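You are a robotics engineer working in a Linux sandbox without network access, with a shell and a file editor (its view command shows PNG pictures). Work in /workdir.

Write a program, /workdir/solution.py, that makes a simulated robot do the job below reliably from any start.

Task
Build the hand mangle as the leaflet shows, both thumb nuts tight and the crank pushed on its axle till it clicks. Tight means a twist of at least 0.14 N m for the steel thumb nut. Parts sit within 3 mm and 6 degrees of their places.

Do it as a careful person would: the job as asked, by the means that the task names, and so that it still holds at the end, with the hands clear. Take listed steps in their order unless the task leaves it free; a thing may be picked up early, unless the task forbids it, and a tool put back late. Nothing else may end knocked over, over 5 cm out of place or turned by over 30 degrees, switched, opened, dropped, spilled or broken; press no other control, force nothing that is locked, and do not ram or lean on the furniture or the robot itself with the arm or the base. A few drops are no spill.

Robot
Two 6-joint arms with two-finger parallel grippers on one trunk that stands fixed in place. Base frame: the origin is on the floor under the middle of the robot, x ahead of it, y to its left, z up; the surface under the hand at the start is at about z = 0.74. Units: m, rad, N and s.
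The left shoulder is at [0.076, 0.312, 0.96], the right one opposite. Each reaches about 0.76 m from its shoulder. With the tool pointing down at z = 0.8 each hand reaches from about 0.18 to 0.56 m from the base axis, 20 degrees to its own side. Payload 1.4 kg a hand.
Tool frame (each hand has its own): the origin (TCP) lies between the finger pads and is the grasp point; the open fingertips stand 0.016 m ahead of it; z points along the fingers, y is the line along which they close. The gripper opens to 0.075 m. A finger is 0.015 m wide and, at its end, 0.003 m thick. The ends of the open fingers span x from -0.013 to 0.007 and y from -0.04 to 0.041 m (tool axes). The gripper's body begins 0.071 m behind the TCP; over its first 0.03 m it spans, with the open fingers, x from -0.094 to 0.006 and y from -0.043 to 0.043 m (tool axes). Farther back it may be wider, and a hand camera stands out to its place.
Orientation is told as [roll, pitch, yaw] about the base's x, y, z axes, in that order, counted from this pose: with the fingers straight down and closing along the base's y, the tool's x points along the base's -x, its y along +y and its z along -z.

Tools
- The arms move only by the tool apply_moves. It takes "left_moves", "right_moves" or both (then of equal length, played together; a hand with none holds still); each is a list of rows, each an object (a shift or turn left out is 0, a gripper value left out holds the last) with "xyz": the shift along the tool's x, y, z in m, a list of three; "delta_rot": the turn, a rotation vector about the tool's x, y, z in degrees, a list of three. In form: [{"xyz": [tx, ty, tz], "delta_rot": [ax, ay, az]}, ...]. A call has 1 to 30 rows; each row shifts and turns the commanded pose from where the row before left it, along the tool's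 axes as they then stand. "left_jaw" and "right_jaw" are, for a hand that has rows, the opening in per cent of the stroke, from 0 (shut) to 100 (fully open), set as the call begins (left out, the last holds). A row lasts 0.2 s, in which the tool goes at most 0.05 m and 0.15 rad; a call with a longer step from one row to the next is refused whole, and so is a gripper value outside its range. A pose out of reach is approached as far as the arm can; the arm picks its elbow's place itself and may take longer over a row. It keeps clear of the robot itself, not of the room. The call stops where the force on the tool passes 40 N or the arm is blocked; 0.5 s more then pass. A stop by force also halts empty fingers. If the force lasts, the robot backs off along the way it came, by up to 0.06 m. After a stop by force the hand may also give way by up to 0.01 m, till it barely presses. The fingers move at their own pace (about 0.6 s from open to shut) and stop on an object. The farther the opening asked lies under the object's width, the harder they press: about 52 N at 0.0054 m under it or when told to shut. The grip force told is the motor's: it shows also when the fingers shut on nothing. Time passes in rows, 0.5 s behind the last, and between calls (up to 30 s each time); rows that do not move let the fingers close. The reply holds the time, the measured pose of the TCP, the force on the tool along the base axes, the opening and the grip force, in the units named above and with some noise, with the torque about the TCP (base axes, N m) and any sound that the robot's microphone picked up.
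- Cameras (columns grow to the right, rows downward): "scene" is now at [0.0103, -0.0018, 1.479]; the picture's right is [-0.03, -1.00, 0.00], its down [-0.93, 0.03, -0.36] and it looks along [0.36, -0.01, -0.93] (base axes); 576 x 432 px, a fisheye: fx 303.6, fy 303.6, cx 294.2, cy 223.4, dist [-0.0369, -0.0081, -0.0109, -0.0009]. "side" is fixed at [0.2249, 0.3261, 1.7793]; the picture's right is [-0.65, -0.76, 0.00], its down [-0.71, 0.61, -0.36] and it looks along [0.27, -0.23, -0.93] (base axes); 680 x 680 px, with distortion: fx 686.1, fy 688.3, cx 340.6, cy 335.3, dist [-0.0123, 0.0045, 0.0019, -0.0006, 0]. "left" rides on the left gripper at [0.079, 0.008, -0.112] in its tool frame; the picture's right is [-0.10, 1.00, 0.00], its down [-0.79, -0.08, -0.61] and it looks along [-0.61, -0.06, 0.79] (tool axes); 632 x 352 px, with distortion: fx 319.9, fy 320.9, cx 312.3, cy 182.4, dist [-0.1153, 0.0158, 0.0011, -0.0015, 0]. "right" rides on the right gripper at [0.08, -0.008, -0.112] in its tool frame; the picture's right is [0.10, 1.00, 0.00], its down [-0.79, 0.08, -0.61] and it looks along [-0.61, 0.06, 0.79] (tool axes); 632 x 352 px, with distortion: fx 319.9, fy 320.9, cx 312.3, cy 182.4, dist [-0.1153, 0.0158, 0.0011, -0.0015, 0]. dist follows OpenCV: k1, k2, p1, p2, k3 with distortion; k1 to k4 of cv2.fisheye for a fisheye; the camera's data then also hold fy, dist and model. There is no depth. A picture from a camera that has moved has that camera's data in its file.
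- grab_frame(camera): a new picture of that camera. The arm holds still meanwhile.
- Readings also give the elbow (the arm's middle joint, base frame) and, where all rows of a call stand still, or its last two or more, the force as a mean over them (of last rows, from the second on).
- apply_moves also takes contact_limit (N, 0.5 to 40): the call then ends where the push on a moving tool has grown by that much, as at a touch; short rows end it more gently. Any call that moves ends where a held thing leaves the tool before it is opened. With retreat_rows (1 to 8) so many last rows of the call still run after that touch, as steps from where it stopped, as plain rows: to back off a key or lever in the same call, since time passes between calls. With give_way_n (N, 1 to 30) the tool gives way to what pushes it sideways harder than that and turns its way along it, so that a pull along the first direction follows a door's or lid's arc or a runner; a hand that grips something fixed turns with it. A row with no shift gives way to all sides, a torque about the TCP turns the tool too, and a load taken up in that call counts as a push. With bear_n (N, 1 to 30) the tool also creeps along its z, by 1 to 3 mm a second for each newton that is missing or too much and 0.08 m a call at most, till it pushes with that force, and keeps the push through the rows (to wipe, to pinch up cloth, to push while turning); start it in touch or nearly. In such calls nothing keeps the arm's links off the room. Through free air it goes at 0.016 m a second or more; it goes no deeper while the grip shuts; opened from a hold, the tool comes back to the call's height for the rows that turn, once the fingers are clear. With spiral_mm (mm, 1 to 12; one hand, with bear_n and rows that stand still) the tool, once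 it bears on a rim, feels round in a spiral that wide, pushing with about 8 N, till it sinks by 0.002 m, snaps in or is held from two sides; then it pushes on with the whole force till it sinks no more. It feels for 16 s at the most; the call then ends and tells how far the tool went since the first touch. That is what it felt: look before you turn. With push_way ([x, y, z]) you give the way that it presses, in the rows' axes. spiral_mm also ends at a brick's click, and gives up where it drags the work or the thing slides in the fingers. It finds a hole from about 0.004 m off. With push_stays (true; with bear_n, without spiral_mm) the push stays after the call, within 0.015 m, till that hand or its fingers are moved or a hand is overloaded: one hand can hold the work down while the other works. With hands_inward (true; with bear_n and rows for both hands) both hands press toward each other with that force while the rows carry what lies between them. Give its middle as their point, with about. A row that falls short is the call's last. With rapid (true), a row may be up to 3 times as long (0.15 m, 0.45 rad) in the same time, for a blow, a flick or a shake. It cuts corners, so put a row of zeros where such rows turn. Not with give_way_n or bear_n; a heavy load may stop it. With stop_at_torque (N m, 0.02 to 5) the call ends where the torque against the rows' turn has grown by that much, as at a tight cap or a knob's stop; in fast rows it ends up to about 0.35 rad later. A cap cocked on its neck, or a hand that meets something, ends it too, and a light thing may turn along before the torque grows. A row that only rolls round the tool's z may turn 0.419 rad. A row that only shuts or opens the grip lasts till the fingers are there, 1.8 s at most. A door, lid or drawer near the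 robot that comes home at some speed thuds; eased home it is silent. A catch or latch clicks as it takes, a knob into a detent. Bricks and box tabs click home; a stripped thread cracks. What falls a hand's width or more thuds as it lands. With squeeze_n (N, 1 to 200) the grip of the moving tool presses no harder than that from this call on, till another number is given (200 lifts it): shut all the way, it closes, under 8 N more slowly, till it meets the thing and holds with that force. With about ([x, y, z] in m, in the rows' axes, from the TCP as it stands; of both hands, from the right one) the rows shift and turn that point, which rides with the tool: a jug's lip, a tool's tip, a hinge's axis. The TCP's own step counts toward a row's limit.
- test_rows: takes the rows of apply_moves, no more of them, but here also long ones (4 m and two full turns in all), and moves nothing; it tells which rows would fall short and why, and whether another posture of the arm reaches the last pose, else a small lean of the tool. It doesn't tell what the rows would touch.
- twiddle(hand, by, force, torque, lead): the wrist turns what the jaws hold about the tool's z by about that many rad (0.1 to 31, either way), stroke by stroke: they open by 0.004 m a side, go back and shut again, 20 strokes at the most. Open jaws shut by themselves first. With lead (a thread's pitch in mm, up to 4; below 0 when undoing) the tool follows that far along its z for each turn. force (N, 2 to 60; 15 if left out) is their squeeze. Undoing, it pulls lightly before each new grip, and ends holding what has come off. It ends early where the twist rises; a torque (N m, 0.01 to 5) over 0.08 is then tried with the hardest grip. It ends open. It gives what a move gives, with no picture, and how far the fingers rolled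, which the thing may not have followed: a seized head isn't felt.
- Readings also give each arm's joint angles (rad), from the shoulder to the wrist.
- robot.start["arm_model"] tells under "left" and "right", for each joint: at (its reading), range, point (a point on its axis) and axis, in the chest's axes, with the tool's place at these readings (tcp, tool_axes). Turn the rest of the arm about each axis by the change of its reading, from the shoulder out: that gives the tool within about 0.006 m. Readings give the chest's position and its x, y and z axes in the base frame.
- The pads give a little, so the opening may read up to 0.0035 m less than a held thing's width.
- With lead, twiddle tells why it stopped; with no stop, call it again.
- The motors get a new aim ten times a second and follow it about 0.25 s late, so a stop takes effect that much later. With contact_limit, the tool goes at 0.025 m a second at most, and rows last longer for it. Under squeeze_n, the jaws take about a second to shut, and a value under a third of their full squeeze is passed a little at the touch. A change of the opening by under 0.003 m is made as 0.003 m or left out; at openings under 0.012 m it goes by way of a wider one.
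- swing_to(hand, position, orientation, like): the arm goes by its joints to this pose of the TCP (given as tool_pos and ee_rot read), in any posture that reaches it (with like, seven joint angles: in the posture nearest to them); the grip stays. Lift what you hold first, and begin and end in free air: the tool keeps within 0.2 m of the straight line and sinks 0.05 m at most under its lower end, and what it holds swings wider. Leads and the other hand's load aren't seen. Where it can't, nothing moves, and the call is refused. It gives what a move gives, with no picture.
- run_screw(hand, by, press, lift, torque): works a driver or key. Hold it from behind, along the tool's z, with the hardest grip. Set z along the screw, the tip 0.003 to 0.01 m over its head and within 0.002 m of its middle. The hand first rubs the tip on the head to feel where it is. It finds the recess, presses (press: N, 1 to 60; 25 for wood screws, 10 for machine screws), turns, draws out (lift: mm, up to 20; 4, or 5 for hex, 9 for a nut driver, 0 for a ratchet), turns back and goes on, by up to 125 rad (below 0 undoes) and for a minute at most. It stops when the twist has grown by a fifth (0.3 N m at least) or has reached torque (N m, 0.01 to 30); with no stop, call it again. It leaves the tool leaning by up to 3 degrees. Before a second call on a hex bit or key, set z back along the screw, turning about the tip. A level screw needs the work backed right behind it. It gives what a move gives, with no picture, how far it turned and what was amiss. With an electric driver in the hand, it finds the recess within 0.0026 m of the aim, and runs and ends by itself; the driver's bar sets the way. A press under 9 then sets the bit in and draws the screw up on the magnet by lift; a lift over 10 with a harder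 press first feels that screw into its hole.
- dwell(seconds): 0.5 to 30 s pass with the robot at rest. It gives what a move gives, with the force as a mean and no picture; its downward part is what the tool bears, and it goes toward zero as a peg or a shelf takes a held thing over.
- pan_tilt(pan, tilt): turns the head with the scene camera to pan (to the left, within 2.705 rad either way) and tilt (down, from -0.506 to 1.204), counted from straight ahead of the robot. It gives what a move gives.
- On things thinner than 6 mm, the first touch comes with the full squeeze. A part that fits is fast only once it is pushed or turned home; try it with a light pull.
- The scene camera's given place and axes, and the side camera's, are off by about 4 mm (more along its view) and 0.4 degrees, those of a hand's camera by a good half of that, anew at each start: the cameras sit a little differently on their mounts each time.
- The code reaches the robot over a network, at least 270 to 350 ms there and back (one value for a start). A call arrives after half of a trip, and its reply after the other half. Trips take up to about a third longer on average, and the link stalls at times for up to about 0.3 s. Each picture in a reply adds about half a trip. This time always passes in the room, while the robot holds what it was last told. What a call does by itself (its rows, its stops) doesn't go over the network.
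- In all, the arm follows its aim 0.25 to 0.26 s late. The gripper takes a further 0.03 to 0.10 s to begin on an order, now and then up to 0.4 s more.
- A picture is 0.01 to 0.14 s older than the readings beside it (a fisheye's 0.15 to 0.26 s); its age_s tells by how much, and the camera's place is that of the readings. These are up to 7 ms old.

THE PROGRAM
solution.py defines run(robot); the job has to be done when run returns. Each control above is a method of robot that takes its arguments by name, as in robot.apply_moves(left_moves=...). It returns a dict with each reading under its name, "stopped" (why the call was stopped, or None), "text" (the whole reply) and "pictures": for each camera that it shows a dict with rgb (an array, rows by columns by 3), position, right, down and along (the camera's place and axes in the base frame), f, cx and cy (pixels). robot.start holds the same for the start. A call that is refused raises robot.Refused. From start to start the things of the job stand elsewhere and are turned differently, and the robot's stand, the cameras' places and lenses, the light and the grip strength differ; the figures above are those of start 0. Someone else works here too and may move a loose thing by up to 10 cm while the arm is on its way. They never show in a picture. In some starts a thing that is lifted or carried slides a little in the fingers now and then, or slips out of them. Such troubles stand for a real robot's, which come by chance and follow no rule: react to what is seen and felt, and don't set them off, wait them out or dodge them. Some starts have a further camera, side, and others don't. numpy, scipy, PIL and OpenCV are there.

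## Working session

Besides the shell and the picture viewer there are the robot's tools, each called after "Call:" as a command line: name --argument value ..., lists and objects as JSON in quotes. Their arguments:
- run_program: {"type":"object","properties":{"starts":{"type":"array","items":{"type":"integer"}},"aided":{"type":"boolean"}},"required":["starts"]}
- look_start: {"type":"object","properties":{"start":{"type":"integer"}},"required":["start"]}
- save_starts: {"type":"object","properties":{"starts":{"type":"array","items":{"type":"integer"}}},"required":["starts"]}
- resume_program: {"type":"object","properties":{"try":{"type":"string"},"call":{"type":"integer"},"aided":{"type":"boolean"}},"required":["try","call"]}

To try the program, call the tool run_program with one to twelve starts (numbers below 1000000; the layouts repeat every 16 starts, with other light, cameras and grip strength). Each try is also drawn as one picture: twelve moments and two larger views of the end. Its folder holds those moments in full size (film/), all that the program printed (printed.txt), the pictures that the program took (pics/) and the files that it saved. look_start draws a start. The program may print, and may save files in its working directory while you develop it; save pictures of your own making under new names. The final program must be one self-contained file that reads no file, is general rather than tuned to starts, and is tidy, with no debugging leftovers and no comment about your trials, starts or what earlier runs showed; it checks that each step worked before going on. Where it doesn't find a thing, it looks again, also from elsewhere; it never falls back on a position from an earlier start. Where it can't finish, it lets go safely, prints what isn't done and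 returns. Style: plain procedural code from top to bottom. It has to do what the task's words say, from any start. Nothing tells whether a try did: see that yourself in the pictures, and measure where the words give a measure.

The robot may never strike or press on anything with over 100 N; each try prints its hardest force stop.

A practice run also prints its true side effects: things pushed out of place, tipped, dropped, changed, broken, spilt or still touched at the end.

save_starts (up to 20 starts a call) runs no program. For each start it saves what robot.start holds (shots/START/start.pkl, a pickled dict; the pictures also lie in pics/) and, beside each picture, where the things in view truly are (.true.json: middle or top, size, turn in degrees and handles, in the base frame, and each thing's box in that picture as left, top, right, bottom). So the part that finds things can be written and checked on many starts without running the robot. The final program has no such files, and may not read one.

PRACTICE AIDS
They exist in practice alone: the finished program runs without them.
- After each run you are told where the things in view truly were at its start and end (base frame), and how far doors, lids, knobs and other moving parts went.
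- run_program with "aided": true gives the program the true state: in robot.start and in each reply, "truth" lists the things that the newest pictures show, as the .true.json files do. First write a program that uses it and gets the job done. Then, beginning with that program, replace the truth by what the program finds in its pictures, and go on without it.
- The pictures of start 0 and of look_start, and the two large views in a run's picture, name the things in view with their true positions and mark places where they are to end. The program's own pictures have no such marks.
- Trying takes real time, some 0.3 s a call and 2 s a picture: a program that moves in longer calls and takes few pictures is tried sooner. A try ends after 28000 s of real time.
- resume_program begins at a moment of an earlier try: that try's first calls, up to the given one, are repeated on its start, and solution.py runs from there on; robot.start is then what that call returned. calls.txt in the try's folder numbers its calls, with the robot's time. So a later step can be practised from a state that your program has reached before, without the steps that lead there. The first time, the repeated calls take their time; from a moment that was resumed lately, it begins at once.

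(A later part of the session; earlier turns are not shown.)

```bash
cd /workdir && cat src/f_planning.py src/g_start.py
```

```text
# ---------------------------------------------------------------- where the parts go, and how to hold them

def pair(kind, z, x=0, flip=0):
    return [(kind, at(x, STUD_Y, z)), (kind, at(-x, -STUD_Y, z) @ turn(EZ, flip))]


# The leaflet's steps, in their order.
SEATS = [('pan', at(z=BASE_TOP)), *pair('frame', BASE_TOP, flip=np.pi), *pair('lower_bearing', 44),
         ('lower_roller', at(z=64.5)), ('upper_roller', at(z=98.5)), *pair('upper_bearing', 100.4), *pair('buffer', 119),
         ('bar', at(z=135)), *pair('nut', 149, STUD_X), ('apron', at(SOCKET_X, 0, BASE_TOP)), ('crank', at(0, -117, 98.5))]
# How far before its seat a part first meets its guides, and how far before it the fingers may let go (mm).
ENTRY = dict(pan=6, frame=136, lower_bearing=72, lower_roller=57.5, upper_roller=23.5, upper_bearing=15.6, buffer=9,
             bar=23, nut=9, apron=14, crank=21)
LET_GO = dict(pan=(0, 3), lower_bearing=(0, 10, 22, 36), upper_bearing=(0, 4, 7), nut=(8,), crank=(8,))
SYMMETRY = dict(dict.fromkeys(('pan', 'lower_bearing', 'upper_bearing', 'bar', 'apron'), turns(EZ, 2)),
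                frame=turns(EZ, 1), crank=turns(EZ, 1), nut=turns(EZ, 24), upper_roller=turns(EY, 36),
                lower_roller=products(turns(EZ, 2), turns(EY, 36)),
                buffer=products(turns(EZ, 24), about(8 * MM * EZ, turns(EX, 2))))
# A pinch: its point, the line that the fingers close along, the width there, and how much less it is liked.
BEARING_PINCHES = ([((x, 0, z), EY, 26, (z - 9) / 30 + abs(x) / 40) for x in (-5, 0, 5) for z in (9, 12, 15, 18)] +
                   [((0, y, z), EX, 26, .2 + (z - 9) / 30) for y in (-10, 10) for z in (9, 12, 15)])
ROLLER_PINCHES = [((0, y, 0), EX, 34, abs(y) / 120) for y in range(-60, 61, 20)]
PINCHES = dict(
    pan=[((0, y, z), EX, 55.6, abs(y) / 200 + z / 100) for y in range(-60, 61, 20) for z in (12, 16)],
    frame=[((0, 0, z), EX, 56, .1) for z in (60, 80)] + [((x, 0, z), EY, 15.6, 0) for x in (-18, 18) for z in (55, 70, 82)],
    lower_bearing=BEARING_PINCHES, upper_bearing=BEARING_PINCHES, lower_roller=ROLLER_PINCHES, upper_roller=ROLLER_PINCHES,
    buffer=[((0, 0, z), EY, 20.2, (z - 8) / 20) for z in (8, 10, 12)] + [((0, 0, 8), EZ, 16, .2)],
    bar=[((0, y, z), EX, 54, abs(y) / 150) for y in range(-60, 61, 20) for z in (7, 10)],
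    nut=[((0, 0, z), EY, 24, (z - 11) / 30) for z in (11, 13)] + [((0, 0, 8.5), EZ, 17, .3)],
    apron=[((0, y, 51.6), turn(EY, a * DEG)[:3, 0], 39.6, abs(y) / 200 + abs(a) / 100)
           for y in range(-60, 61, 20) for a in (-28, -20, -12, 0, 12, 20, 28)] + [((0, y, 25), EX, 12, .3) for y in (-42, 42)] +
          [((x, y, 51.6), EZ, 8.2, .6) for x in (-15, 15) for y in range(-66, 67, 33)],
    crank=[((0, -15, z), EY, 6.7, .1) for z in (-25, -35)] + [((0, -10.5, 0), EY, 21, .3)] +
          [((0, y, -60), EZ, 24, .1) for y in (-32, -45)] + [((0, -10, 0), EX, 24, 0), ((0, -15, -35), EX, 23.2, 0)],
    board=[((-125, y, z), EY, 42.6, z / 20) for y in ROLLER_JIGS for z in (8.5, 9.5, 10.5, 11.5)] +
          [((x, APRON_JIG, z), EY, 26.8, z / 20) for x in (-27, -15) for z in (8.5, 10, 11.5)])
PINCH_AT, OPEN_WIDER, RELEASE_WIDER = 10 * MM, 14 * MM, 7 * MM
HANDLE_ROOM = box((-95, 30), (APRON_JIG - 32, APRON_JIG + 32), (0, 60), 'brown')
grasp_lists = {}


def grasps(kind):
    """The tool poses in a shape's frame at which the fingers fit round it, with widths and dislikes."""
    if kind not in grasp_lists:
        rows = []
        for point, axis, width, dislike in PINCHES[kind]:
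            ways = products(bend(EY, axis), turns(EY, 36), turns(EZ, 2))
            G = at(*point) @ ways @ shift(-PINCH_AT * EZ)
            fits = np.min([clearance(G @ shift(-back * EZ), hand_balls(min(width * MM + OPEN_WIDER, .075)),
                                     [(SHAPES[kind], at())], .005) for back in (0, .015)], axis=0) > .002
            fits &= clearance(G, finger_balls(width * MM + .002), [(SHAPES[kind], at())], .005) > -.0005
            rows += [(g, width * MM, dislike) for g in G[fits]]
        grasp_lists[kind] = [np.array(column) for column in zip(*rows)]
    return grasp_lists[kind]


def way_in(kind):
    return EY if kind == 'crank' else -EZ


def seat_poses(kind, seat):
    return seat @ (turns(EY, 24) if kind == 'crank' else SYMMETRY[kind])


def ease(hand, T, openings, posed, later=None):
    """Rates runs of tool poses T[run, step]: 1 for ample reach and room, below 0 where it can't be done.
    With later, the board is thought of as moved by that pose."""
    room = joints(hand, T if later is None else later @ T, False)[1].min(1)
    score = np.minimum(room - .03, 0) - 1
    for step in range(T.shape[1]):
        live = (room > .03) & (score > 0 if step else True)
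        for opening in np.unique(openings[live, step]):
            i = np.flatnonzero(live & (openings[:, step] == opening))
            gap = clearance(T[i, step], BODY_BALLS, posed, .01) / .01
            gap[gap > 0] = np.minimum(gap[gap > 0], clearance(T[i[gap > 0], step], finger_balls(opening), posed, .004) / .004)
            score[i] = np.minimum(score[i], gap) if step else np.minimum(gap, (room[i] - .03) / .12)
    return score


def pick_ease(hand, T, width, posed, later=None):
    """Rates taking hold at the tool poses T: coming in along the fingers, and lifting."""
    runs = np.stack([T, T @ at(z=-25), at(z=25) @ T], 1)
    return ease(hand, runs, np.minimum(width[:, None] + [OPEN_WIDER, OPEN_WIDER, 0], .075), posed, later)


def seat_ease(hand, kind, T, width, posed, later=None):
    """Rates the tool poses T at a part's seat, and tells how far before the seat to let go."""
    scores, drops, way = [], np.array(LET_GO.get(kind, [0])) * MM, way_in(kind)
    for drop in drops:
        end, entry = shift(-way * drop) @ T, shift(-way * (ENTRY[kind] + 14) * MM) @ T
        runs = np.stack([end, end @ at(z=-25), shift(-way * (ENTRY[kind] * MM + drop) / 2) @ T, entry], 1)
        score = ease(hand, runs, width[:, None] + [RELEASE_WIDER, RELEASE_WIDER, 0, 0], posed, later)
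        scores.append(np.where(score > 0, score * (1 - drop / .05), score))
    return np.max(scores, axis=0), drops[np.argmax(scores, axis=0)]


def surroundings(but, later=None, built=0):
    """The obstacles but some; with built, as they will be when so many steps are done."""
    back = at() if later is None else inv(later)
    posed = [(ROOM, back @ table()), (TRUNK, back @ stand())] + [(SHAPES['board'], at())] * ('board' not in but)
    done = [kind for kind, seat in SEATS[:built]]
    posed += [(shape_of(name), own_pose(name)) for name, thing in things.items() if name not in but and not thing['hand']
              and (thing['seat'] is not None or KINDS[name] not in done or KINDS[name] == KINDS[but[0]])]
    return posed + [(SHAPES[kind], own_pose('base') @ seat) for kind, seat in SEATS[len(built_in()):built]]


def pick_table(hand, name, later=None):
    """For each grasp: its rating where the thing lies now, and the best of its like tool poses."""
    G, width, dislike = grasps(KINDS[name])
    T = (own_pose(name) @ SYMMETRY[KINDS[name]])[None] @ G[:, None]
    score = np.full(T.shape[:2], -1.)
    down = T[..., 2, 2] < -.2
    score[down] = pick_ease(hand, T[down], np.broadcast_to(width[:, None], down.shape)[down], surroundings([name], later), later)
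    best = (score - .2 * strain(hand, T, later)).argmax(1)
    return score[np.arange(len(G)), best], T[np.arange(len(G)), best]


def strain(hand, T, later=None):
    """How far the wrist is from its middle, and the tool from pointing down."""
    q = joints(hand, T if later is None else later @ T, False)[0]
    return .15 * q[..., 5] ** 2 + .3 * (q[..., 4] - np.pi / 2) ** 2 + 1 + T[..., 2, 2]


def seat_table(hand, name, step, later=None):
    """For each grasp: its rating at the step's seat, the best of its like tool poses, and the gap to let go at."""
    kind, seat = SEATS[step]
    G, width, dislike = grasps(kind)
    T = seat_poses(kind, own_pose('base') @ seat)[None] @ G[:, None]
    score, drop = np.full(T.shape[:2], -1.), np.zeros(T.shape[:2])
    down = T[..., 2, 2] < dict(nut=-.995, apron=.1).get(kind, -.2)
    score[down], drop[down] = seat_ease(hand, kind, T[down], np.broadcast_to(width[:, None], down.shape)[down],
                                        surroundings([name], later, step), later)
    best = np.arange(len(G)), (score - .2 * strain(hand, T, later)).argmax(1)
    return score[best], T[best], drop[best]


def together(*scores):
    low = np.min(scores, axis=0)
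    return np.where(low > 0, np.sqrt(np.abs(low)) + .3 * np.mean(scores, axis=0), low - 5)


def direct_plan(name, step, later=None):
    """The best way to take a thing from where it lies straight to the step's seat."""
    G, width, dislike = grasps(KINDS[name])
    plans = []
    for hand in SIDE:
        taking, take = pick_table(hand, name, later)
        setting, goal, drop = seat_table(hand, name, step, later)
        score = together(taking, setting) - .5 * dislike - .1 * strain(hand, goal, later) - .05 * strain(hand, take, later)
        j = score.argmax()
        plans.append(dict(score=score[j], hand=hand, take=inv(own_pose(name)) @ take[j], width=width[j],
                          goal=goal[j], grasp=G[j], drop=drop[j]))
    return max(plans, key=lambda plan: plan['score'])


def grounded(kind, T):
    return shift(-((T[..., 2, :3] @ SHAPES[kind]['V'].T).min(-1) + T[..., 2, 3])[..., None] * EZ) @ T


def rests(kind):
    """The poses in which a shape stands firmly on a flat top, the usual one first."""
    tipped = dict(crank=[90], apron=[0, 73.9, -73.9]).get(kind, [])
    T = grounded(kind, np.array([*turn(EY, np.array(tipped + [0, 90, 180, 270]) * DEG), *turn(EX, [np.pi / 2, -np.pi / 2])]))
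    P = move(T, SKIN[kind])
    aside = np.where(P[..., 2:] < .0016, (P - P.mean(1, keepdims=True)) @ turns(EZ, 12)[:, :3, 0].T, -1).max(1).min(1)
    return T[(aside > .14 * P[..., 2].mean(1)) | (np.arange(len(T)) == 0)]


def flat_ease(T, width):
    """Rates tool poses by the hand's room over a flat top at height 0."""
    def room(B):
        return (T[..., 2, :3] @ B[:, :3].T + T[..., 2, 3:] - B[:, 3]).min(-1)
    fingers = room(balls([finger['V'] for finger in FINGERS.values()], 0)) - np.abs(T[..., 2, 1]) * (width + OPEN_WIDER) / 2
    return np.minimum(np.minimum(room(BODY_BALLS) / .01, fingers / .004), 1)


def reach_ease(hand, T, later=None):
    room = joints(hand, T if later is None else later @ T, False)[1]
    return np.minimum((room - .06) / .15, 1)


def free_places(name, rest):
    """Poses on the board in which a thing would lie well clear of the others."""
    kind = KINDS[name]
    centred = shift(-move(rest, SHAPES[kind]['mid']) * [1, 1, 0])
    T = products(shift(grid(np.arange(-200, 61, 32), np.arange(-330, 320, 32), [0]) * MM), turns(EZ, 12), centred)
    points = move(rest, SKIN[kind][::len(SKIN[kind]) // 50 + 1])
    P = move(T, points) / MM
    T = T[((P[..., 0] > BOARD_X[0] + 20) & (P[..., 0] < BOARD_X[1] - 5) & (P[..., 1] > BOARD_Y[0] + 10) & (P[..., 1] < BOARD_Y[1] - 10)).all(1)]
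    others = [(dict(SHAPES['board'], pieces=SHAPES['board']['pieces'][1:] + [HANDLE_ROOM]), at())] + surroundings([name])[3:]
    gap = clearance(T, balls(points, 0), others, .025)
    return T[gap > .01], gap[gap > .01] / .025


def staging_plan(name, step, later=None):
    """The best way to lay a thing down anew so that it can go to its seat from there, or be set upright."""
    kind = KINDS[name]
    G, width, dislike = grasps(kind)
    tilts = np.array([0, -10, 10, -20, 20] if SHAPES[kind]['radius'] < .03 else [0]) * DEG
    R = rests(kind)
    # put_down[rest, tilt, grasp]: the tool's pose as the thing, tilted about the line of the pinch, touches the top
    put_down = grounded(kind, R[:, None, None] @ G @ turn(EY, tilts)[:, None] @ inv(G)) @ G
    putting = np.minimum(flat_ease(put_down, width), np.where(np.abs(put_down[..., 2, 1]) < .6, 1 - np.abs(tilts)[:, None] * 1.8, -1))
    lying = flat_ease(R[:, None] @ G, width)
    taking, take = zip(*(pick_table(hand, name) for hand in SIDE))
    setting = np.array([seat_table(hand, name, step, later)[0] for hand in SIDE])
    hands, plans = list(SIDE), []
    for r, rest in enumerate(R):
        onward = together(*np.broadcast_arrays(lying[r], setting))
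        if r:
            onward = np.maximum(onward - 1, together(lying[r], putting[0].max(0)) - 2.6)
        now = together(*np.broadcast_arrays(np.array(taking), putting[r].max(0))) - .5 * dislike
        if now.max() < -4 or onward.max() < -4:
            continue
        places, roomy = free_places(name, rest)
        ranked, then = [], None if r else later
        for liking, poses, moved in ((now, put_down[r, putting[r].argmax(0), np.arange(len(G))], None), (onward - .5 * dislike, rest @ G, then)):
            options = [(h, j) for h in range(2) for j in peaks(liking[h], np.c_[G[:, :3, 1:3].reshape(-1, 6), G[:, :3, 3] * 10], .2, 7) if liking[h, j] > -4]
            T = np.array([places @ poses[j] for h, j in options])
            score = np.array([liking[h, j] + 1.5 * reach_ease(hands[h], t, moved) - .1 * strain(hands[h], t, moved) for (h, j), t in zip(options, T)])
            ranked.append((np.array(options)[score.argmax(0)], T[score.argmax(0), np.arange(len(places))], score.max(0)))
        (first, goal, a), (second, again, b) = ranked
        far = np.linalg.norm(places[:, :3, 3] - middle(name), axis=1)
        total = a + .7 * b + .5 * roomy - .6 * far
        for i in peaks(total, places[:, :2, [0, 3]].reshape(-1, 4) * [.05, 1, .05, 1], .02, 25):
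            (h, j), (k, m) = first[i], second[i]
            here = pick_ease(hands[h], at(z=1) @ goal[i][None], width[[j]], surroundings([name]))[0]
            next_time = pick_ease(hands[k], again[i][None], width[[m]], surroundings([name], then), then)[0]
            plans.append(dict(score=total[i] + together(here) + .2 * together(next_time), possible=here > 0, hand=hands[h],
                              take=inv(own_pose(name)) @ take[h][j], width=width[j], goal=goal[i], grasp=G[j], rest=places[i] @ rest))
    return max((plan for plan in plans if plan['possible']), key=lambda plan: plan['score'], default=None)


def handle_plan(hand, later, but=()):
    """The best hold on a jig for one hand to move the board by later, with some things thought away."""
    G, width, dislike = grasps('board')
    own = np.flatnonzero((G[:, 1, 3] * SIDE[hand] > 0) & (G[:, 2, 2] < -.2))
    G, width = G[own], width[own]
    runs, openings = np.stack([G, G @ at(z=-25), G], 1), width[:, None] + [OPEN_WIDER, OPEN_WIDER, 0]
    scores = [ease(hand, runs, openings, surroundings([*but, 'board'], moved), moved) for moved in (None, later)]
    # the command has to lead the soft wrist by much, and must still be within the joints' range
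    q = joints(hand, np.array([G, later @ G]), False)[0]
    lead = pressing(hand, q, 12 * (unit(move(later, G[0, :3, 3]) - G[0, :3, 3]) + EZ))
    spare = np.minimum(np.minimum(q + lead - Q_LOW, Q_HIGH - q - lead).min((0, 2)), 0)
    j = (together(*scores) - dislike[own] + 3 * spare - np.abs(lead).max((0, 2))).argmax()
    return dict(score=together(*scores)[j], take=G[j], width=width[j])


# ---------------------------------------------------------------- finding the kit

JIG_PLACES = dict(
    frame_1=at(FRAME_JIGS[0], 195) @ turn(EZ, np.pi / 2), frame_2=at(FRAME_JIGS[1], 195) @ turn(EZ, np.pi / 2),
    lower_roller=at(-65, ROLLER_JIGS[0], 17) @ turn(EZ, -np.pi / 2), upper_roller=at(-65, ROLLER_JIGS[1], 17) @ turn(EZ, -np.pi / 2),
    bar=at(*BAR_JIG, 8))


def find_board(robot):
    """Finds the board with the head camera."""
    for tilt in (1.1, .95, 1.2):
        note(robot.pan_tilt(pan=0, tilt=tilt))
        note(robot.dwell(seconds=.5))
        pic = take_picture(robot, 'scene')
        forget('head', spread(4, 8))
        forget('stand', np.array([60, 80, 4, .1, .1, 100]) * 1e-3)
        put('base', at(), spread(.01, .01))
        for name, T in JIG_PLACES.items():
            put(name, T, spread(1, 15) * ON_FLAT)
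        if digest(pic, 20000)['match'] > .35:
            return True
    return False


SURVEY = np.array([(x, y, 0) for x, y in ((-60, 140), (-110, 290), (-245, 310), (-245, 170), (-245, 20), (-70, -130), (-245, -130),
                                          (-245, -270), (-245, -390), (-100, -385), (30, -400), (70, -260))]) * MM


def survey(robot):
    """Looks over the whole board, left hand first."""
    for target in SURVEY:
        view(robot, target, .22 if target[0] < -.1 else .26, ['left' if target[1] > -.05 else 'right'])
    return True


def find(robot, name):
    """Looks round until a thing is found, beginning where it was last."""
    beside = np.array([[-.1, .43, 0], [-.1, -.47, 0], [.11, -.4, 0], [.09, .2, 0], [.09, -.1, 0]])
    targets = np.vstack([SURVEY, move(table(), beside)])
    if name in world['last']:
        last = move(world['last'][name], shape_of(name)['mid'])
        targets = np.vstack([[last] * 2, targets[np.argsort(np.linalg.norm(targets - last, axis=1))]])
    for count, target in enumerate([*targets, *targets]):
        askew = .6 * (-1) ** (count + count // len(targets))
        vote = discover(name, album)
        if .05 < vote < .7:
            place = middle(name)
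            del things[name]
            view(robot, place, .19 + SHAPES[KINDS[name]]['radius'] / 2, askew=askew)
            vote = discover(name, album)
        if vote > (.35 if count < len(targets) else .2):
            return True
        things.pop(name, None)
        view(robot, target, .24, askew=askew)
    return False


def find_all(robot):
    """Finds the things whose place is not known, the large ones first. Tells whether all are found."""
    return all([name in things or find(robot, name) for name in sorted(KINDS, key=lambda name: -shape_of(name)['radius'])])
```

```bash
cd /workdir && cat src/h_handling.py src/i_pressing.py src/i_screwing.py
```

```text
# ---------------------------------------------------------------- taking hold and letting go

SQUEEZE = dict(buffer=15)
SLIDE = np.array([4, 1.5, 4, 100, 150, 60]) * 1e-3


def hover(robot, hand, T, width):
    """Brings the open fingers just before the tool pose T, and looks."""
    q, room = joints(hand, T @ shift(np.outer([.05, .043, .036], -EZ)))
    travel(robot, hand, q[np.minimum(room, .03).argmax()])
    glide(robot, hand, run_up(hand, T @ at(z=-28), T[:3, 2], .012), **jaw(hand, width + OPEN_WIDER))
    look(robot, hand)


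def come_to(robot, hand, name, plan):
    """Brings the open fingers round a thing. Tells whether the thing was there as planned."""
    planned, V = own_pose(name), shape_of(name)['V']
    hover(robot, hand, planned @ plan['take'], plan['width'])
    if name not in things or np.linalg.norm(move(own_pose(name), V) - move(planned, V), axis=1).max() > .006:
        return False
    arrive(robot, hand, own_pose(name) @ plan['take'])
    return True


def pick(robot, name, plan):
    """Grips a thing and lifts it. Tells whether it is held."""
    hand, arm = plan['hand'], arms[plan['hand']]
    if not come_to(robot, hand, name, plan):
        return False
    lying = own_pose(name) @ plan['take'] @ inv(plan['grasp'])
    set_jaws(robot, hand, 0, 6, squeeze_n=SQUEEZE.get(KINDS[name], 200))
    album.clear()
    if not -.003 - .004 * (KINDS[name] in SQUEEZE) < arm['opening'] - plan['width'] < .002:
        if arm['opening'] < .002:
            world['misses'].append((KINDS[name], middle(name)))
        let_go(robot, hand, plan['width'] + OPEN_WIDER)
        del things[name]
        return False
    # the pads centre the thing and square it up; along them it stays where it was
    off = untwist(inv(tool(hand)) @ lying @ plan['grasp']) * [1, 0, 1, 0, 1, 0]
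    put(name, twist(off) @ inv(plan['grasp']), np.array([1, .6, 1, 15, 30, 15]) * 1e-3, hand)
    arm.update(grip=arm['opening'], origin=dict(plan, goal=tool(hand), rest=lying))
    withdraw(robot, hand, name, .035)
    return True


def let_go(robot, hand, opening):
    """Opens the fingers without a jerk and draws back along them until they are clear."""
    play(robot, {hand: between([arms[hand]['aim'], relax(hand)], [.5, 1])})
    set_jaws(robot, hand, opening)
    name = held(hand)
    if name:
        put(name, where(name), spread(2, 30))
    T = tool(hand) @ shift(np.outer([*np.arange(.035, .1, .01), .028, .02], -EZ))
    room = np.minimum(clearance(T, hand_balls(opening), obstacles(hand), .012), joints(hand, T)[1])
    straight(robot, hand, T[room.argmax()], .007)
    album.clear()


def check_grip(robot, name, eyes):
    """Looks at a held thing, which may have slid in the fingers. Tells whether it looks as it should."""
    arm = arms[things[name]['hand']]
    if arm['opening'] < .6 * arm['grip']:
        raise Stopped('slipped out')
    unsettle(name, np.array([1.2, .1, 1.2, 3, 20, 3]) * 1e-3)
    match, amount = confirm([look(robot, hand) for hand in eyes], name, SLIDE)
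    return match > .25 or amount < 15


def carrying(name, poses, near, axis=None):
    """The tool pose, as like the one given as can be, that brings a held thing to one of the poses.
    The thing may be turned about its axis."""
    options = poses @ inv(own_pose(name))
    best = (options[:, :3, :3] * near[:3, :3]).sum((1, 2)).argmax()
    if axis is None:
        return options[best]
    angle = untwist(near @ inv(options[best]))[3:] @ poses[best, :3, :3] @ axis
    return poses[best] @ turn(axis, angle) @ inv(own_pose(name))


def lay_down(robot, name, plan):
    """Sets a held thing down at its planned place."""
    hand, kind = plan['hand'], KINDS[name]
    poses = plan['goal'] @ inv(plan['grasp']) @ SYMMETRY[kind]
    travel(robot, hand, joints(hand, at(z=35) @ carrying(name, poses, plan['goal'], AXIS.get(kind)))[0])
    check_grip(robot, name, [hand])
    T = carrying(name, poses, plan['goal'], AXIS.get(kind))
    glide(robot, hand, run_up(hand, at(z=9) @ T, -EZ, .012))
    straight(robot, hand, at(z=-1.5) @ T, .003)
    off = untwist(where(name) @ inv(T @ own_pose(name)))[5] * EZ
    there = about(middle(name), spin(off)) @ shift((middle(name) - move(T @ own_pose(name), shape_of(name)['mid'])) * [1, 1, 0])
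    let_go(robot, hand, plan['width'] + OPEN_WIDER)
    put(name, there @ plan['rest'], spread(2, 2 / shape_of(name)['radius']) * ON_FLAT)
    look(robot, hand)


def restage(robot, name, step, later=None):
    """Lays a thing down anew, better for the step. Tells whether there was a way to."""
    plan = staging_plan(name, step, later)
    if plan and pick(robot, name, plan):
        lay_down(robot, name, plan)
    return plan is not None


def free_hands(robot):
    """After a stop: draws the hands back, and puts what one still holds where it was taken from."""
    note(robot.dwell(seconds=.6))
    album.clear()
    for hand, arm in arms.items():
        name = held(hand)
        if name and arm['opening'] < .6 * arm['grip']:
            world['last'][name] = grounded(KINDS[name], where(name))
            del things[name]
        elif name:
            withdraw(robot, hand, name)
            lay_down(robot, name, arm['origin'])
        elif arm['adrift'] or arm['busy']:
            let_go(robot, hand, arm['opening'] + RELEASE_WIDER)
        arm['busy'] = False


def withdraw(robot, hand, name, least=.01):
    """Takes a held thing straight out of the guides that it may be in."""
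    back = -way_in(KINDS[name]) if middle(name)[2] > .04 else EZ
    lifts = np.arange(least, .17, .01)
    gaps = clearance(shift(np.outer(lifts, back)) @ where(name), balls(SKIN[KINDS[name]], 0), surroundings([name]))
    straight(robot, hand, shift(back * lifts[np.argmax(gaps > .008)]) @ tool(hand), .008)


# ---------------------------------------------------------------- moving the board

def drag_board(robot, goal, tolerance):
    """Moves the board by its jigs until the robot stands at goal on it. Tells whether it got there."""
    for hand, arm in arms.items():
        plan = handle_plan(hand, stand() @ inv(goal))
        hover(robot, hand, plan['take'], plan['width'])
        arrive(robot, hand, at(z=-1.5) @ plan['take'])
        arm['busy'] = True
        set_jaws(robot, hand, 0, 4, squeeze_n=200)
        if not -.003 < arm['opening'] - plan['width'] < .002:
            raise Stopped('no hold on the board')
    grips, pulls = {hand: tool(hand) for hand in SIDE}, dict.fromkeys(SIDE, 5.)
    for _ in range(30):
        if board_error(goal) < tolerance or any(arm['opening'] < .02 for arm in arms.values()):
            break
        haul(robot, grips, twist(untwist(stand() @ inv(goal)) * min(1, .015 / board_error(goal)) * [1, 1, 0, 0, 0, 1]), pulls)
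    play(robot, {hand: between([arms[hand]['aim'], relax(hand)], [.25, .5, .75, 1]) for hand in SIDE})
    follow_board(grips)
    for hand, arm in arms.items():
        let_go(robot, hand, arm['opening'] + OPEN_WIDER)
    for hand, arm in arms.items():
        arm['busy'] = False
        look(robot, hand)
    return board_error(goal) < 2 * tolerance


def haul(robot, grips, step, pulls):
    """Moves the gripped board by one step, learning the pull that this takes. Pulling upward too eases the friction."""
    ways = {hand: unit((step @ T - T)[:3, 3]) for hand, T in grips.items()}
    play_together(robot, {hand: pushing(hand, step @ grips[hand], pulls[hand] * ways[hand] + (pulls[hand] + 2) * EZ, PINCH_AT * EZ, .004)
                          for hand in SIDE})
    for hand in SIDE:
        pulls[hand] = np.clip(pulls[hand] - 80 * miss(hand, step @ grips[hand], PINCH_AT * EZ) @ ways[hand], 0, 13)
    follow_board(grips)


def follow_board(grips):
    """Reckons where the board is from the two hands that hold it."""
    holds, tips = (move(np.array(poses), PINCH_AT * EZ) * [1, 1, 0] for poses in ([*grips.values()], [tool(hand) for hand in SIDE]))
    swing = about(holds.mean(0), bend(unit(holds[1] - holds[0]), unit(tips[1] - tips[0])))
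    world['stand'] = inv(shift((tips - holds).mean(0)) @ swing) @ stand()
    world['X'][SLOT['stand']] = 0
    loosen('stand', np.array([1.5, 1.5, 0, 0, 0, 4]) * 1e-3)


def board_error(goal):
    """How far the mangle's base is from where it would be with the robot standing at goal."""
    ends = np.array([[0, .13, 0], [0, -.13, 0]])
    return np.linalg.norm((move(stand() @ inv(goal), ends) - ends)[:, :2], axis=1).max()


# ---------------------------------------------------------------- pressing with the fingertips

TIP = 16 * MM * EZ


def poke_pose(hand, point, way, force):
    """The best tool pose for the shut fingertips to press on a point."""
    a, b, roll = grid(np.arange(-40, 41, 10), np.arange(-40, 41, 10), np.arange(0, 360, 30)).T * DEG
    T = shift(point) @ bend(EZ, way + 1e-6 * EX) @ spin(np.c_[a, b, 0 * a]) @ turn(EZ, roll) @ shift(-TIP)
    score = ease(hand, np.stack([shift(-way * back) @ T for back in (.008, .04)], 1), np.zeros((len(T), 2)), obstacles(hand))
    q = joints(hand, T, False)[0]
    lead = pressing(hand, q, force * way, TIP)
    score = together(score) - 3 * np.abs(lead).max(1) - .3 * np.hypot(a, b) - .1 * q[:, 5] ** 2 - .3 * (q[:, 4] - np.pi / 2) ** 2
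    return T[score.argmax()]


def poke(robot, hand, point, way, force):
    """Brings the shut fingertips just before a point, to press on it. Returns the tool's pose at the touch."""
    T = poke_pose(hand, point, way, force)
    travel(robot, hand, joints(hand, shift(-way * .04) @ T)[0])
    for _ in range(3):
        glide(robot, hand, run_up(hand, shift(-way * .009) @ T, way, .012), **jaw(hand, 0))
        look(robot, hand)
        if np.linalg.norm(np.cross(miss(hand, T, TIP), way)) < .002:
            break
    arms[hand]['busy'] = True
    return T


def back_off(robot, ways):
    """Eases the hands' push and draws them back against their ways."""
    play(robot, {hand: between([arms[hand]['aim'], relax(hand)], [.2, .4, .6, .8, 1]) for hand in ways})
    for hand, way in ways.items():
        straight(robot, hand, shift(-way * .035) @ tool(hand), .007)
        arms[hand]['busy'] = False


def make_room(robot, side):
    """Pushes the upper roller by its axle away from a side, to leave room there for the flange of a bearing."""
    name, hand, way = 'upper_roller', 'left' if side > 0 else 'right', -side * EY
    end = max(telling_points(name), key=lambda point: point[1] * side)
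    point = move(own_pose(name), end)
    wanted = (move(own_pose('base') @ things[name]['seat'], end) - point) @ way + .0025
    T = poke(robot, hand, point, way, 6)
    for force in (0, 2, 4, 6):
        play(robot, {hand: pushing(hand, shift(way * wanted) @ T, force * way, TIP)})
        pushed = miss(hand, T, TIP) @ way
        if pushed > wanted - .001:
            break
    back_off(robot, {hand: way})
    put(name, shift(way * max(pushed, 0)) @ own_pose(name), np.array([.5, 2, .5, 5, 5, 5]) * 1e-3, seat=things[name]['seat'])
    jolt(1)


def press_crank(robot):
    """Presses the crank along its axle while the left hand backs the mangle up. Tells whether it clicked."""
    ways, clicks = dict(left=-EY, right=EY), world['clicks']
    points = dict(left=move(own_pose('base'), np.array([-18, STUD_Y + 7.8, 82]) * MM), right=move(own_pose('crank'), -21 * MM * EY))
    limits = dict(left=.009, right=(own_pose('base') @ things['crank']['seat'] - own_pose('crank'))[1, 3] + .011)
    touches = {hand: poke(robot, hand, points[hand], ways[hand], 25) for hand in SIDE}
    for force in (0, *range(2, 36, 3)):
        forces, paths = dict(left=max(force - 10, 0), right=force), {}
        for hand, way in ways.items():
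            reached = miss(hand, touches[hand], TIP) @ way
            paths[hand] = pushing(hand, shift(way * max(reached + .002, 0)) @ touches[hand], forces[hand] * way, TIP)
        play_together(robot, paths)
        if world['clicks'] > clicks or any(miss(hand, touches[hand], TIP) @ way > limits[hand] for hand, way in ways.items()):
            break
    back_off(robot, ways)
    jolt(1.5)
    unsettle('crank', np.array([1, 5, 1, 20, 100, 20]) * 1e-3)
    return world['clicks'] > clicks


# ---------------------------------------------------------------- the thumb nuts

LEAD, TIGHT = 1, .25


def wind(robot, hand, centre, sense):
    """Turns a held nut about its stud, clockwise for sense 1, as far as the wrist goes, pressing it down lightly."""
    angles = np.arange(.12, 4, .12)
    path, room = joints(hand, about(centre, turn(-EZ * sense, angles)) @ tool(hand))
    path = path[np.minimum.accumulate(room + angles * (angles < .3)) > .08]
    play(robot, {hand: ahead_of(hand, path)[0] + pressing(hand, path, -3 * EZ)})


def start_thread(robot, name, step, plan):
    """Turns a nut back to find the thread, and then on."""
    for sense in (-1, 1):
        wind(robot, plan['hand'], seat_of(step)[:3, 3], sense)
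    plan['goal'] = tool(plan['hand'])


def nut_grip(hand, name):
    """The tool pose that has a nut's head between the fingertips, in line with its stud, with the wrist wound back."""
    x, y = (own_pose('base') @ things[name]['seat'])[:2, 3]
    T = shift([x, y, own_pose(name)[2, 3] + .012 + PINCH_AT]) @ turns(EZ, 36) @ DOWN
    return T[np.abs(joints(hand, T)[0][:, 5] - 1.5 * SIDE[hand]).argmin()]


def tighten(robot, name):
    """Runs a nut down until its twist has risen enough. Tells whether it has."""
    hand = 'left' if middle(name)[1] > 0 else 'right'
    hover(robot, hand, nut_grip(hand, name), .024)
    arrive(robot, hand, nut_grip(hand, name))
    top = tool(hand)[2, 3]
    play(robot, {hand: [relax(hand)]})
    for _ in range(4):
        reply = note(robot.twiddle(hand=hand, by=31, force=15, torque=TIGHT, lead=LEAD))
        lose_aim(hand)
        if reply['stopped'] or top - tool(hand)[2, 3] > .014:
            break
    sunk = np.clip(top - tool(hand)[2, 3], 0, own_pose(name)[2, 3] - things[name]['seat'][2, 3] + .002)
    put(name, shift(-sunk * EZ) @ own_pose(name), np.array([.5, .5, 2, 10, 10, 10]) * 1e-3, seat=things[name]['seat'])
    let_go(robot, hand, .024 + OPEN_WIDER)
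    jolt(1)
    for other in built_in():
        if KINDS[other] in ('bar', 'buffer', 'nut'):
            unsettle(other, np.array([.3, .3, 1.5, 15, 15, 3]) * 1e-3)
    confirm([look(robot, hand)], name, np.array([1, 1, 4, 20, 20, 20]) * 1e-3)
    return bool(reply['stopped'])
```

```bash
cd /workdir && cat src/j_building.py src/k_run.py dev/x_second.py
```

```text
# ---------------------------------------------------------------- putting a part in its seat

GUIDE = dict(lower_bearing='frame', lower_roller='lower_bearing', upper_roller='frame', upper_bearing='frame',
             buffer='upper_bearing', crank='upper_roller')
GIVE = .12 * MM  # how far the readings run on for each newton of push
NUDGES = grid(np.arange(-14, 15), np.arange(-14, 15)) * .3 * MM


def seat_of(step):
    """The step's seat, shifted as the parts that guide it are."""
    kind, seat = SEATS[step][0], own_pose('base') @ SEATS[step][1]
    shifts = []
    for name in built_in():
        nominal = own_pose('base') @ things[name]['seat']
        if KINDS[name] == GUIDE.get(kind) and nominal[1, 3] * seat[1, 3] > -.002:
            V = move(nominal, shape_of(name)['V'])
            point = np.clip(seat[:3, 3], V.min(0), V.max(0))
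            shifts.append(move(own_pose(name) @ inv(nominal), point) - point)
    return shift(np.mean(shifts or [np.zeros(3)], axis=0) * [1, 1, kind == 'crank']) @ seat


def seating(name, step, plan, gap=0):
    """The tool pose at which the held part is so far before its seat."""
    kind = KINDS[name]
    T = carrying(name, seat_poses(kind, seat_of(step)), plan['goal'], EY if kind == 'crank' else AXIS.get(kind))
    return shift(-way_in(kind) * gap) @ T


def leading_points(name, T):
    """The points of a held part, in the tool, that lead when the tool is at T."""
    kind = KINDS[name]
    V = move(own_pose(name), shape_of(name)['V'])
    ahead = move(T, V) @ way_in(kind)
    return V[ahead > ahead.max() - .008]


def gap_left(name, step, plan):
    T = seating(name, step, plan)
    return -miss(plan['hand'], T, leading_points(name, T)).mean(0) @ way_in(KINDS[name])


def waiting_pose(name, step, plan):
    """A roomy place from which the held part can come before its guides."""
    hand, kind = plan['hand'], KINDS[name]
    offsets = grid([0, -.008, .008], [.026, .04, .055, .07]) @ [EX, -way_in(kind)]
    T = shift(offsets) @ seating(name, step, plan, ENTRY[kind] * MM)
    room = np.minimum(joints(hand, T, False)[1], .05)
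    return T[(clearance(T, laden_balls(hand), obstacles(hand), .022) + room - .05 * np.abs(offsets).sum(1)).argmax()]


def watch(robot, name, step, plan):
    """Has the free hand look on from where it stays out of the way. Returns the hands that see the part."""
    hand, other = plan['hand'], OTHER[plan['hand']]
    entry, seated = seating(name, step, plan, ENTRY[KINDS[name]] * MM), seating(name, step, plan, plan['drop'])
    stations = joints(hand, np.array([tool(hand), entry, seated, seated @ at(z=-60)]))[0]
    target = move((entry + seated) / 2 @ own_pose(name), shape_of(name)['mid'])
    score, q = vantage(other, name, target, insight(imagined(hand, tool(hand)), name),
                       obstacles(other) + [body for q in stations for body in arm_zone(hand, q)])
    if score < 5:
        return [hand]
    look_from(robot, other, q)
    return [hand, other]


def line_up(robot, name, step, plan, nudge):
    """Brings the held part just before its guides, again and again until the pictures show it in line.
    Returns how far it is off the way to its seat."""
    hand, way = plan['hand'], way_in(KINDS[name])

    def in_line(tolerance):
        T = seating(name, step, plan)
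        return np.linalg.norm(np.cross(miss(hand, T, leading_points(name, T)) - nudge, way), axis=1).max() < tolerance * MM

    for count in range(4):
        for again in range(3):
            glide(robot, hand, run_up(hand, shift(nudge) @ seating(name, step, plan, (ENTRY[KINDS[name]] + 6) * MM), way, .012))
            if in_line(.6 + .2 * (count + again)):
                break
        if not check_grip(robot, name, plan['eyes']):
            raise Stopped('the part does not look right')
        if in_line(.8 + .25 * count):
            break
    T = seating(name, step, plan)
    return miss(hand, T, leading_points(name, T)).mean(0)


def sink(robot, name, step, plan, end):
    """Moves the held part into its guides, pressing where it sticks. Returns how far from end it stays."""
    hand, way = plan['hand'], way_in(KINDS[name])
    entry, force, gap = ENTRY[KINDS[name]] * MM, 0, gap_left(name, step, plan)
    least = gap
    for _ in range(20):
        inside = gap < entry - .004
        if gap < end + .001 or force > (12 if inside else 4):
            break
        advance = .001 if force else min(gap - end + .001, .03 if inside else gap - entry + .007)
        T = seating(name, step, plan, gap - advance) if inside else shift(way * advance) @ tool(hand)
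        play(robot, {hand: pushing(hand, T, force * way, leading_points(name, T).mean(0))})
        gap = gap_left(name, step, plan)
        progress, least = least - gap, min(least, gap)
        force = 0 if progress > (.002 if force else advance - .003 - .3 * advance * inside) and progress > .001 else force + 4
    return gap - end + GIVE * force


def insert(robot, name, step, plan):
    """Brings a held part into its guides, as far as the fingers can follow. Where it does not go in,
    the next try is at the likeliest place left."""
    hand, kind = plan['hand'], KINDS[name]
    way, entry = way_in(kind), ENTRY[kind] * MM
    across = np.array([EX, np.cross(EX, way)])
    fits = np.exp(-(np.linalg.norm(NUDGES[:, None] - NUDGES, axis=2) / .0012) ** 4)
    chance = np.exp(-.5 * (NUDGES ** 2).sum(1) / .0013 ** 2)
    travel(robot, hand, joints(hand, waiting_pose(name, step, plan))[0])
    plan['eyes'] = watch(robot, name, step, plan)
    check_grip(robot, name, plan['eyes'])
    for _ in range(8):
        score, drop = seat_ease(hand, kind, seating(name, step, plan)[None], np.array([plan['width']]), surroundings([name]))
        if score[0] < -.7:
            raise Stopped('the part has slid too far')
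        end = plan['drop'] = drop[0]
        off = across @ line_up(robot, name, step, plan, NUDGES[(fits @ chance).argmax()] @ across)
        left = sink(robot, name, step, plan, end)
        for _ in range(2):
            if .0025 < left < entry - end - .005:
                straight(robot, hand, seating(name, step, plan, min(end + left + .008, entry - .003)), .004)
                jolt(.6)
                check_grip(robot, name, plan['eyes'])
                left = sink(robot, name, step, plan, end)
        if left < np.clip(entry - end - .005, .0025, .008 if kind == 'crank' else .005):
            return True
        chance *= 1 - .8 * fits[np.linalg.norm(NUDGES - off, axis=1).argmin()]
        jolt(.6)
        straight(robot, hand, shift(way * (gap_left(name, step, plan) - entry - .012)) @ tool(hand), .008)
    return False


def displacement(name):
    """How far a built-in part is from its seat, at most. Nuts and crank may still be on their way along stud and axle."""
    V, kind = telling_points(name) * (KINDS[name] != 'crank'), KINDS[name]
    off = move(own_pose(name), V) - move(own_pose('base') @ things[name]['seat'], V)
    return np.linalg.norm(off * (1 - .85 * np.abs(way_in(kind)) * (kind in ('nut', 'crank'))), axis=1).max()


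def sits(robot, name, eyes, sigma):
    """Looks whether a part is in its seat, from further places while a doubt is left."""
    pictures = [look(robot, hand) for hand in eyes]
    while True:
        if KINDS[name] == 'crank':
            choose(pictures, name, turns(EY, 36))
            pictures = [digest(pic) for pic in pictures]
        match, amount = confirm(pictures, name, sigma)
        if match > .4 and amount > 15 and displacement(name) < .0025:
            return True
        if len(pictures) > 3:
            return match > .3 and displacement(name) < .0032
        known = sum(insight(pic, name) for pic in pictures)
        options = {hand: vantage(hand, name, middle(name), known, obstacles(hand)) for hand in SIDE}
        hand = max(options, key=lambda hand: options[hand][0])
        look_from(robot, hand, options[hand][1])
        pictures.append(look(robot, hand))


def release(robot, name, step, plan):
    """Lets a part go in its guides and looks whether it sits."""
    hand, kind = plan['hand'], KINDS[name]
    stays = gap_left(name, step, plan) * (kind in ('nut', 'crank'))
    T = seating(name, step, plan) @ own_pose(name)
    let_go(robot, hand, plan['width'] + RELEASE_WIDER)
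    put(name, shift(-way_in(kind) * stays) @ T, spread(1, 15), seat=SEATS[step][1] @ inv(seat_of(step)) @ T)
    jolt(.6)
    if not sits(robot, name, plan['eyes'], np.array([2, 2, 3 + plan['drop'] / MM / 2, 60, 60, 60]) * 1e-3):
        things[name]['seat'] = None
    return things[name]['seat'] is not None


def next_part(robot, step):
    """The part for a step, if it can be found: of two, the one that lies more to the seat's side."""
    kind, seat = SEATS[step]
    names = [name for name in KINDS if KINDS[name] == kind and name not in built_in()]
    found = [name for name in names if name in things or find(robot, name)]
    return max(found, key=lambda name: middle(name) @ [-.2, np.sign(seat[1, 3]), 0], default=None)


def try_step(robot, step):
    """One attempt at a step of the leaflet. Tells whether it is done."""
    name = next_part(robot, step)
    if name is None:
        return False
    plan = direct_plan(name, step)
    kind, seat = SEATS[step]
    if plan['score'] < .45 and restage(robot, name, step) or plan['score'] < -1:
        return False
    if kind == 'upper_bearing':
        make_room(robot, np.sign(seat[1, 3]))
    if name not in things or not pick(robot, name, plan):
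        return False
    if not insert(robot, name, step, plan):
        raise Stopped('does not go in')
    if kind == 'nut':
        start_thread(robot, name, step, plan)
    return release(robot, name, step, plan)


def in_jig(name):
    return name in JIG_PLACES and np.linalg.norm(middle(name) - move(JIG_PLACES[name], shape_of(name)['mid'])) < .025


def lies_well(name, later):
    """Whether a thing lies flat on the board, where it will ride along and can be taken afterwards."""
    T, (x, y, z) = own_pose(name), middle(name) / MM
    flat = move(T, shape_of(name)['V'])[:, 2].min() > -.002 and np.abs(T[2, :3]).max() > .99
    rolls = KINDS[name] in ('nut', 'buffer') and abs(T[2, 2]) < .9
    inside = BOARD_X[0] + 8 < x < BOARD_X[1] - 12 and BOARD_Y[0] + 8 < y < BOARD_Y[1] - 8
    others = {other for other in loose() if not in_jig(other)}
    in_the_way = any(handle_plan(hand, later, others - {name})['score'] < min(.6, .8 * handle_plan(hand, later, others)['score']) for hand in SIDE)
    return flat and inside and not rolls and not in_the_way and max(pick_table(hand, name, later)[0].max() for hand in SIDE) > .4


def gather(robot, name, later):
    """One attempt to have a thing lie well on the board. Tells whether nothing more is to be done for it."""
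    if name not in things and not find(robot, name) or in_jig(name) or lies_well(name, later):
        return True
    steps = [step for step, (kind, seat) in enumerate(SEATS) if kind == KINDS[name]]
    return not restage(robot, name, steps[-int(middle(name)[1] < 0)], later)


def persist(robot, attempts, action, *arguments):
    """Repeats an action until it tells of success, freeing the hands after each stop."""
    for _ in range(attempts):
        try:
            if world['stopped']:
                free_hands(robot)
                world['stopped'] = False
            if action(robot, *arguments):
                return True
        except (Stopped, robot.Refused):
            world['stopped'] = True
    return False


# ---------------------------------------------------------------- the job

WORK = inv(at(420, 28, 751) @ turn(EZ, -6 * DEG))  # where the robot stands on the board while it builds


def clear_away(robot):
    for hand in SIDE:
        park(robot, hand)
    return True


def prepare(robot):
    """Finds the kit, lays the parts so that they ride along, and draws the board within reach. Returns what failed."""
    play(robot, {hand: between([arm['q'], raised(arm['q'], .1), park_pose(hand)], np.r_[.5, np.linspace(1, 2, 14), 2, 2])
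                 for hand, arm in arms.items()})
    if not find_board(robot):
        return 'the work board was not found'
    persist(robot, 2, survey)
    for _ in range(2):
        persist(robot, 2, find_all)
        for name in sorted(loose(), key=lambda name: -shape_of(name)['radius']):
            persist(robot, 5, gather, name, stand() @ inv(WORK))
    if len(things) < len(KINDS):
        return 'not all parts were found'
    world['home'] = stand()
    if not persist(robot, 3, drag_board, WORK, .006):
        return 'the work board could not be drawn within reach'




_drag_board = drag_board


def drag_board(robot, goal, tolerance):
    DEV['homing'] = goal is not WORK
    mark('drag' if goal is WORK else 'home', step=0 if goal is WORK else 99)
    r = _drag_board(robot, goal, tolerance)
    robot.grab_frame(camera='scene')
    return r


def run(robot):
    try:
        whole(Spy(robot))
    except TimeUp:
        pass
    except Exception:
        say(traceback.format_exc())
        if DEV.get('mock'):
            raise


def whole(robot):
    R = resume() if RESUME else dict(what='begin')
    if R['what'] == 'begin':
        begin(robot.start)
        failed = prepare(robot)
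        if failed:
            return say('FAILED', failed)
    if R['what'] == 'drag':
        persist(robot, 2, drag_board, WORK, .006)
    step = R.get('step', 0)
    while step < len(SEATS):
        kind = SEATS[step][0]
        mark('step', step=step)
        if kind == 'apron':
            for name in [n for n in built_in() if KINDS[n] == 'nut'] * 2:
                persist(robot, 2, tighten, name)
            mark('step', step=step)
        if kind == 'crank' and 'upper_roller' not in built_in():
            break
        if not persist(robot, 4, try_step, step):
            say('GAVE UP', step)
            step = max(step, 11) if kind != 'pan' else step
        step += 1
    if 'crank' in built_in() and R['what'] != 'home':
        mark('crank', step=len(SEATS))
        persist(robot, 2, press_crank)
        view(robot, middle('crank'), .2, ['right'])
        say('crank', true_of('crank'), true_of('upper_roller'))
    persist(robot, 2, drag_board, world['home'], .005)
    persist(robot, 2, clear_away)
    mark('end')
```

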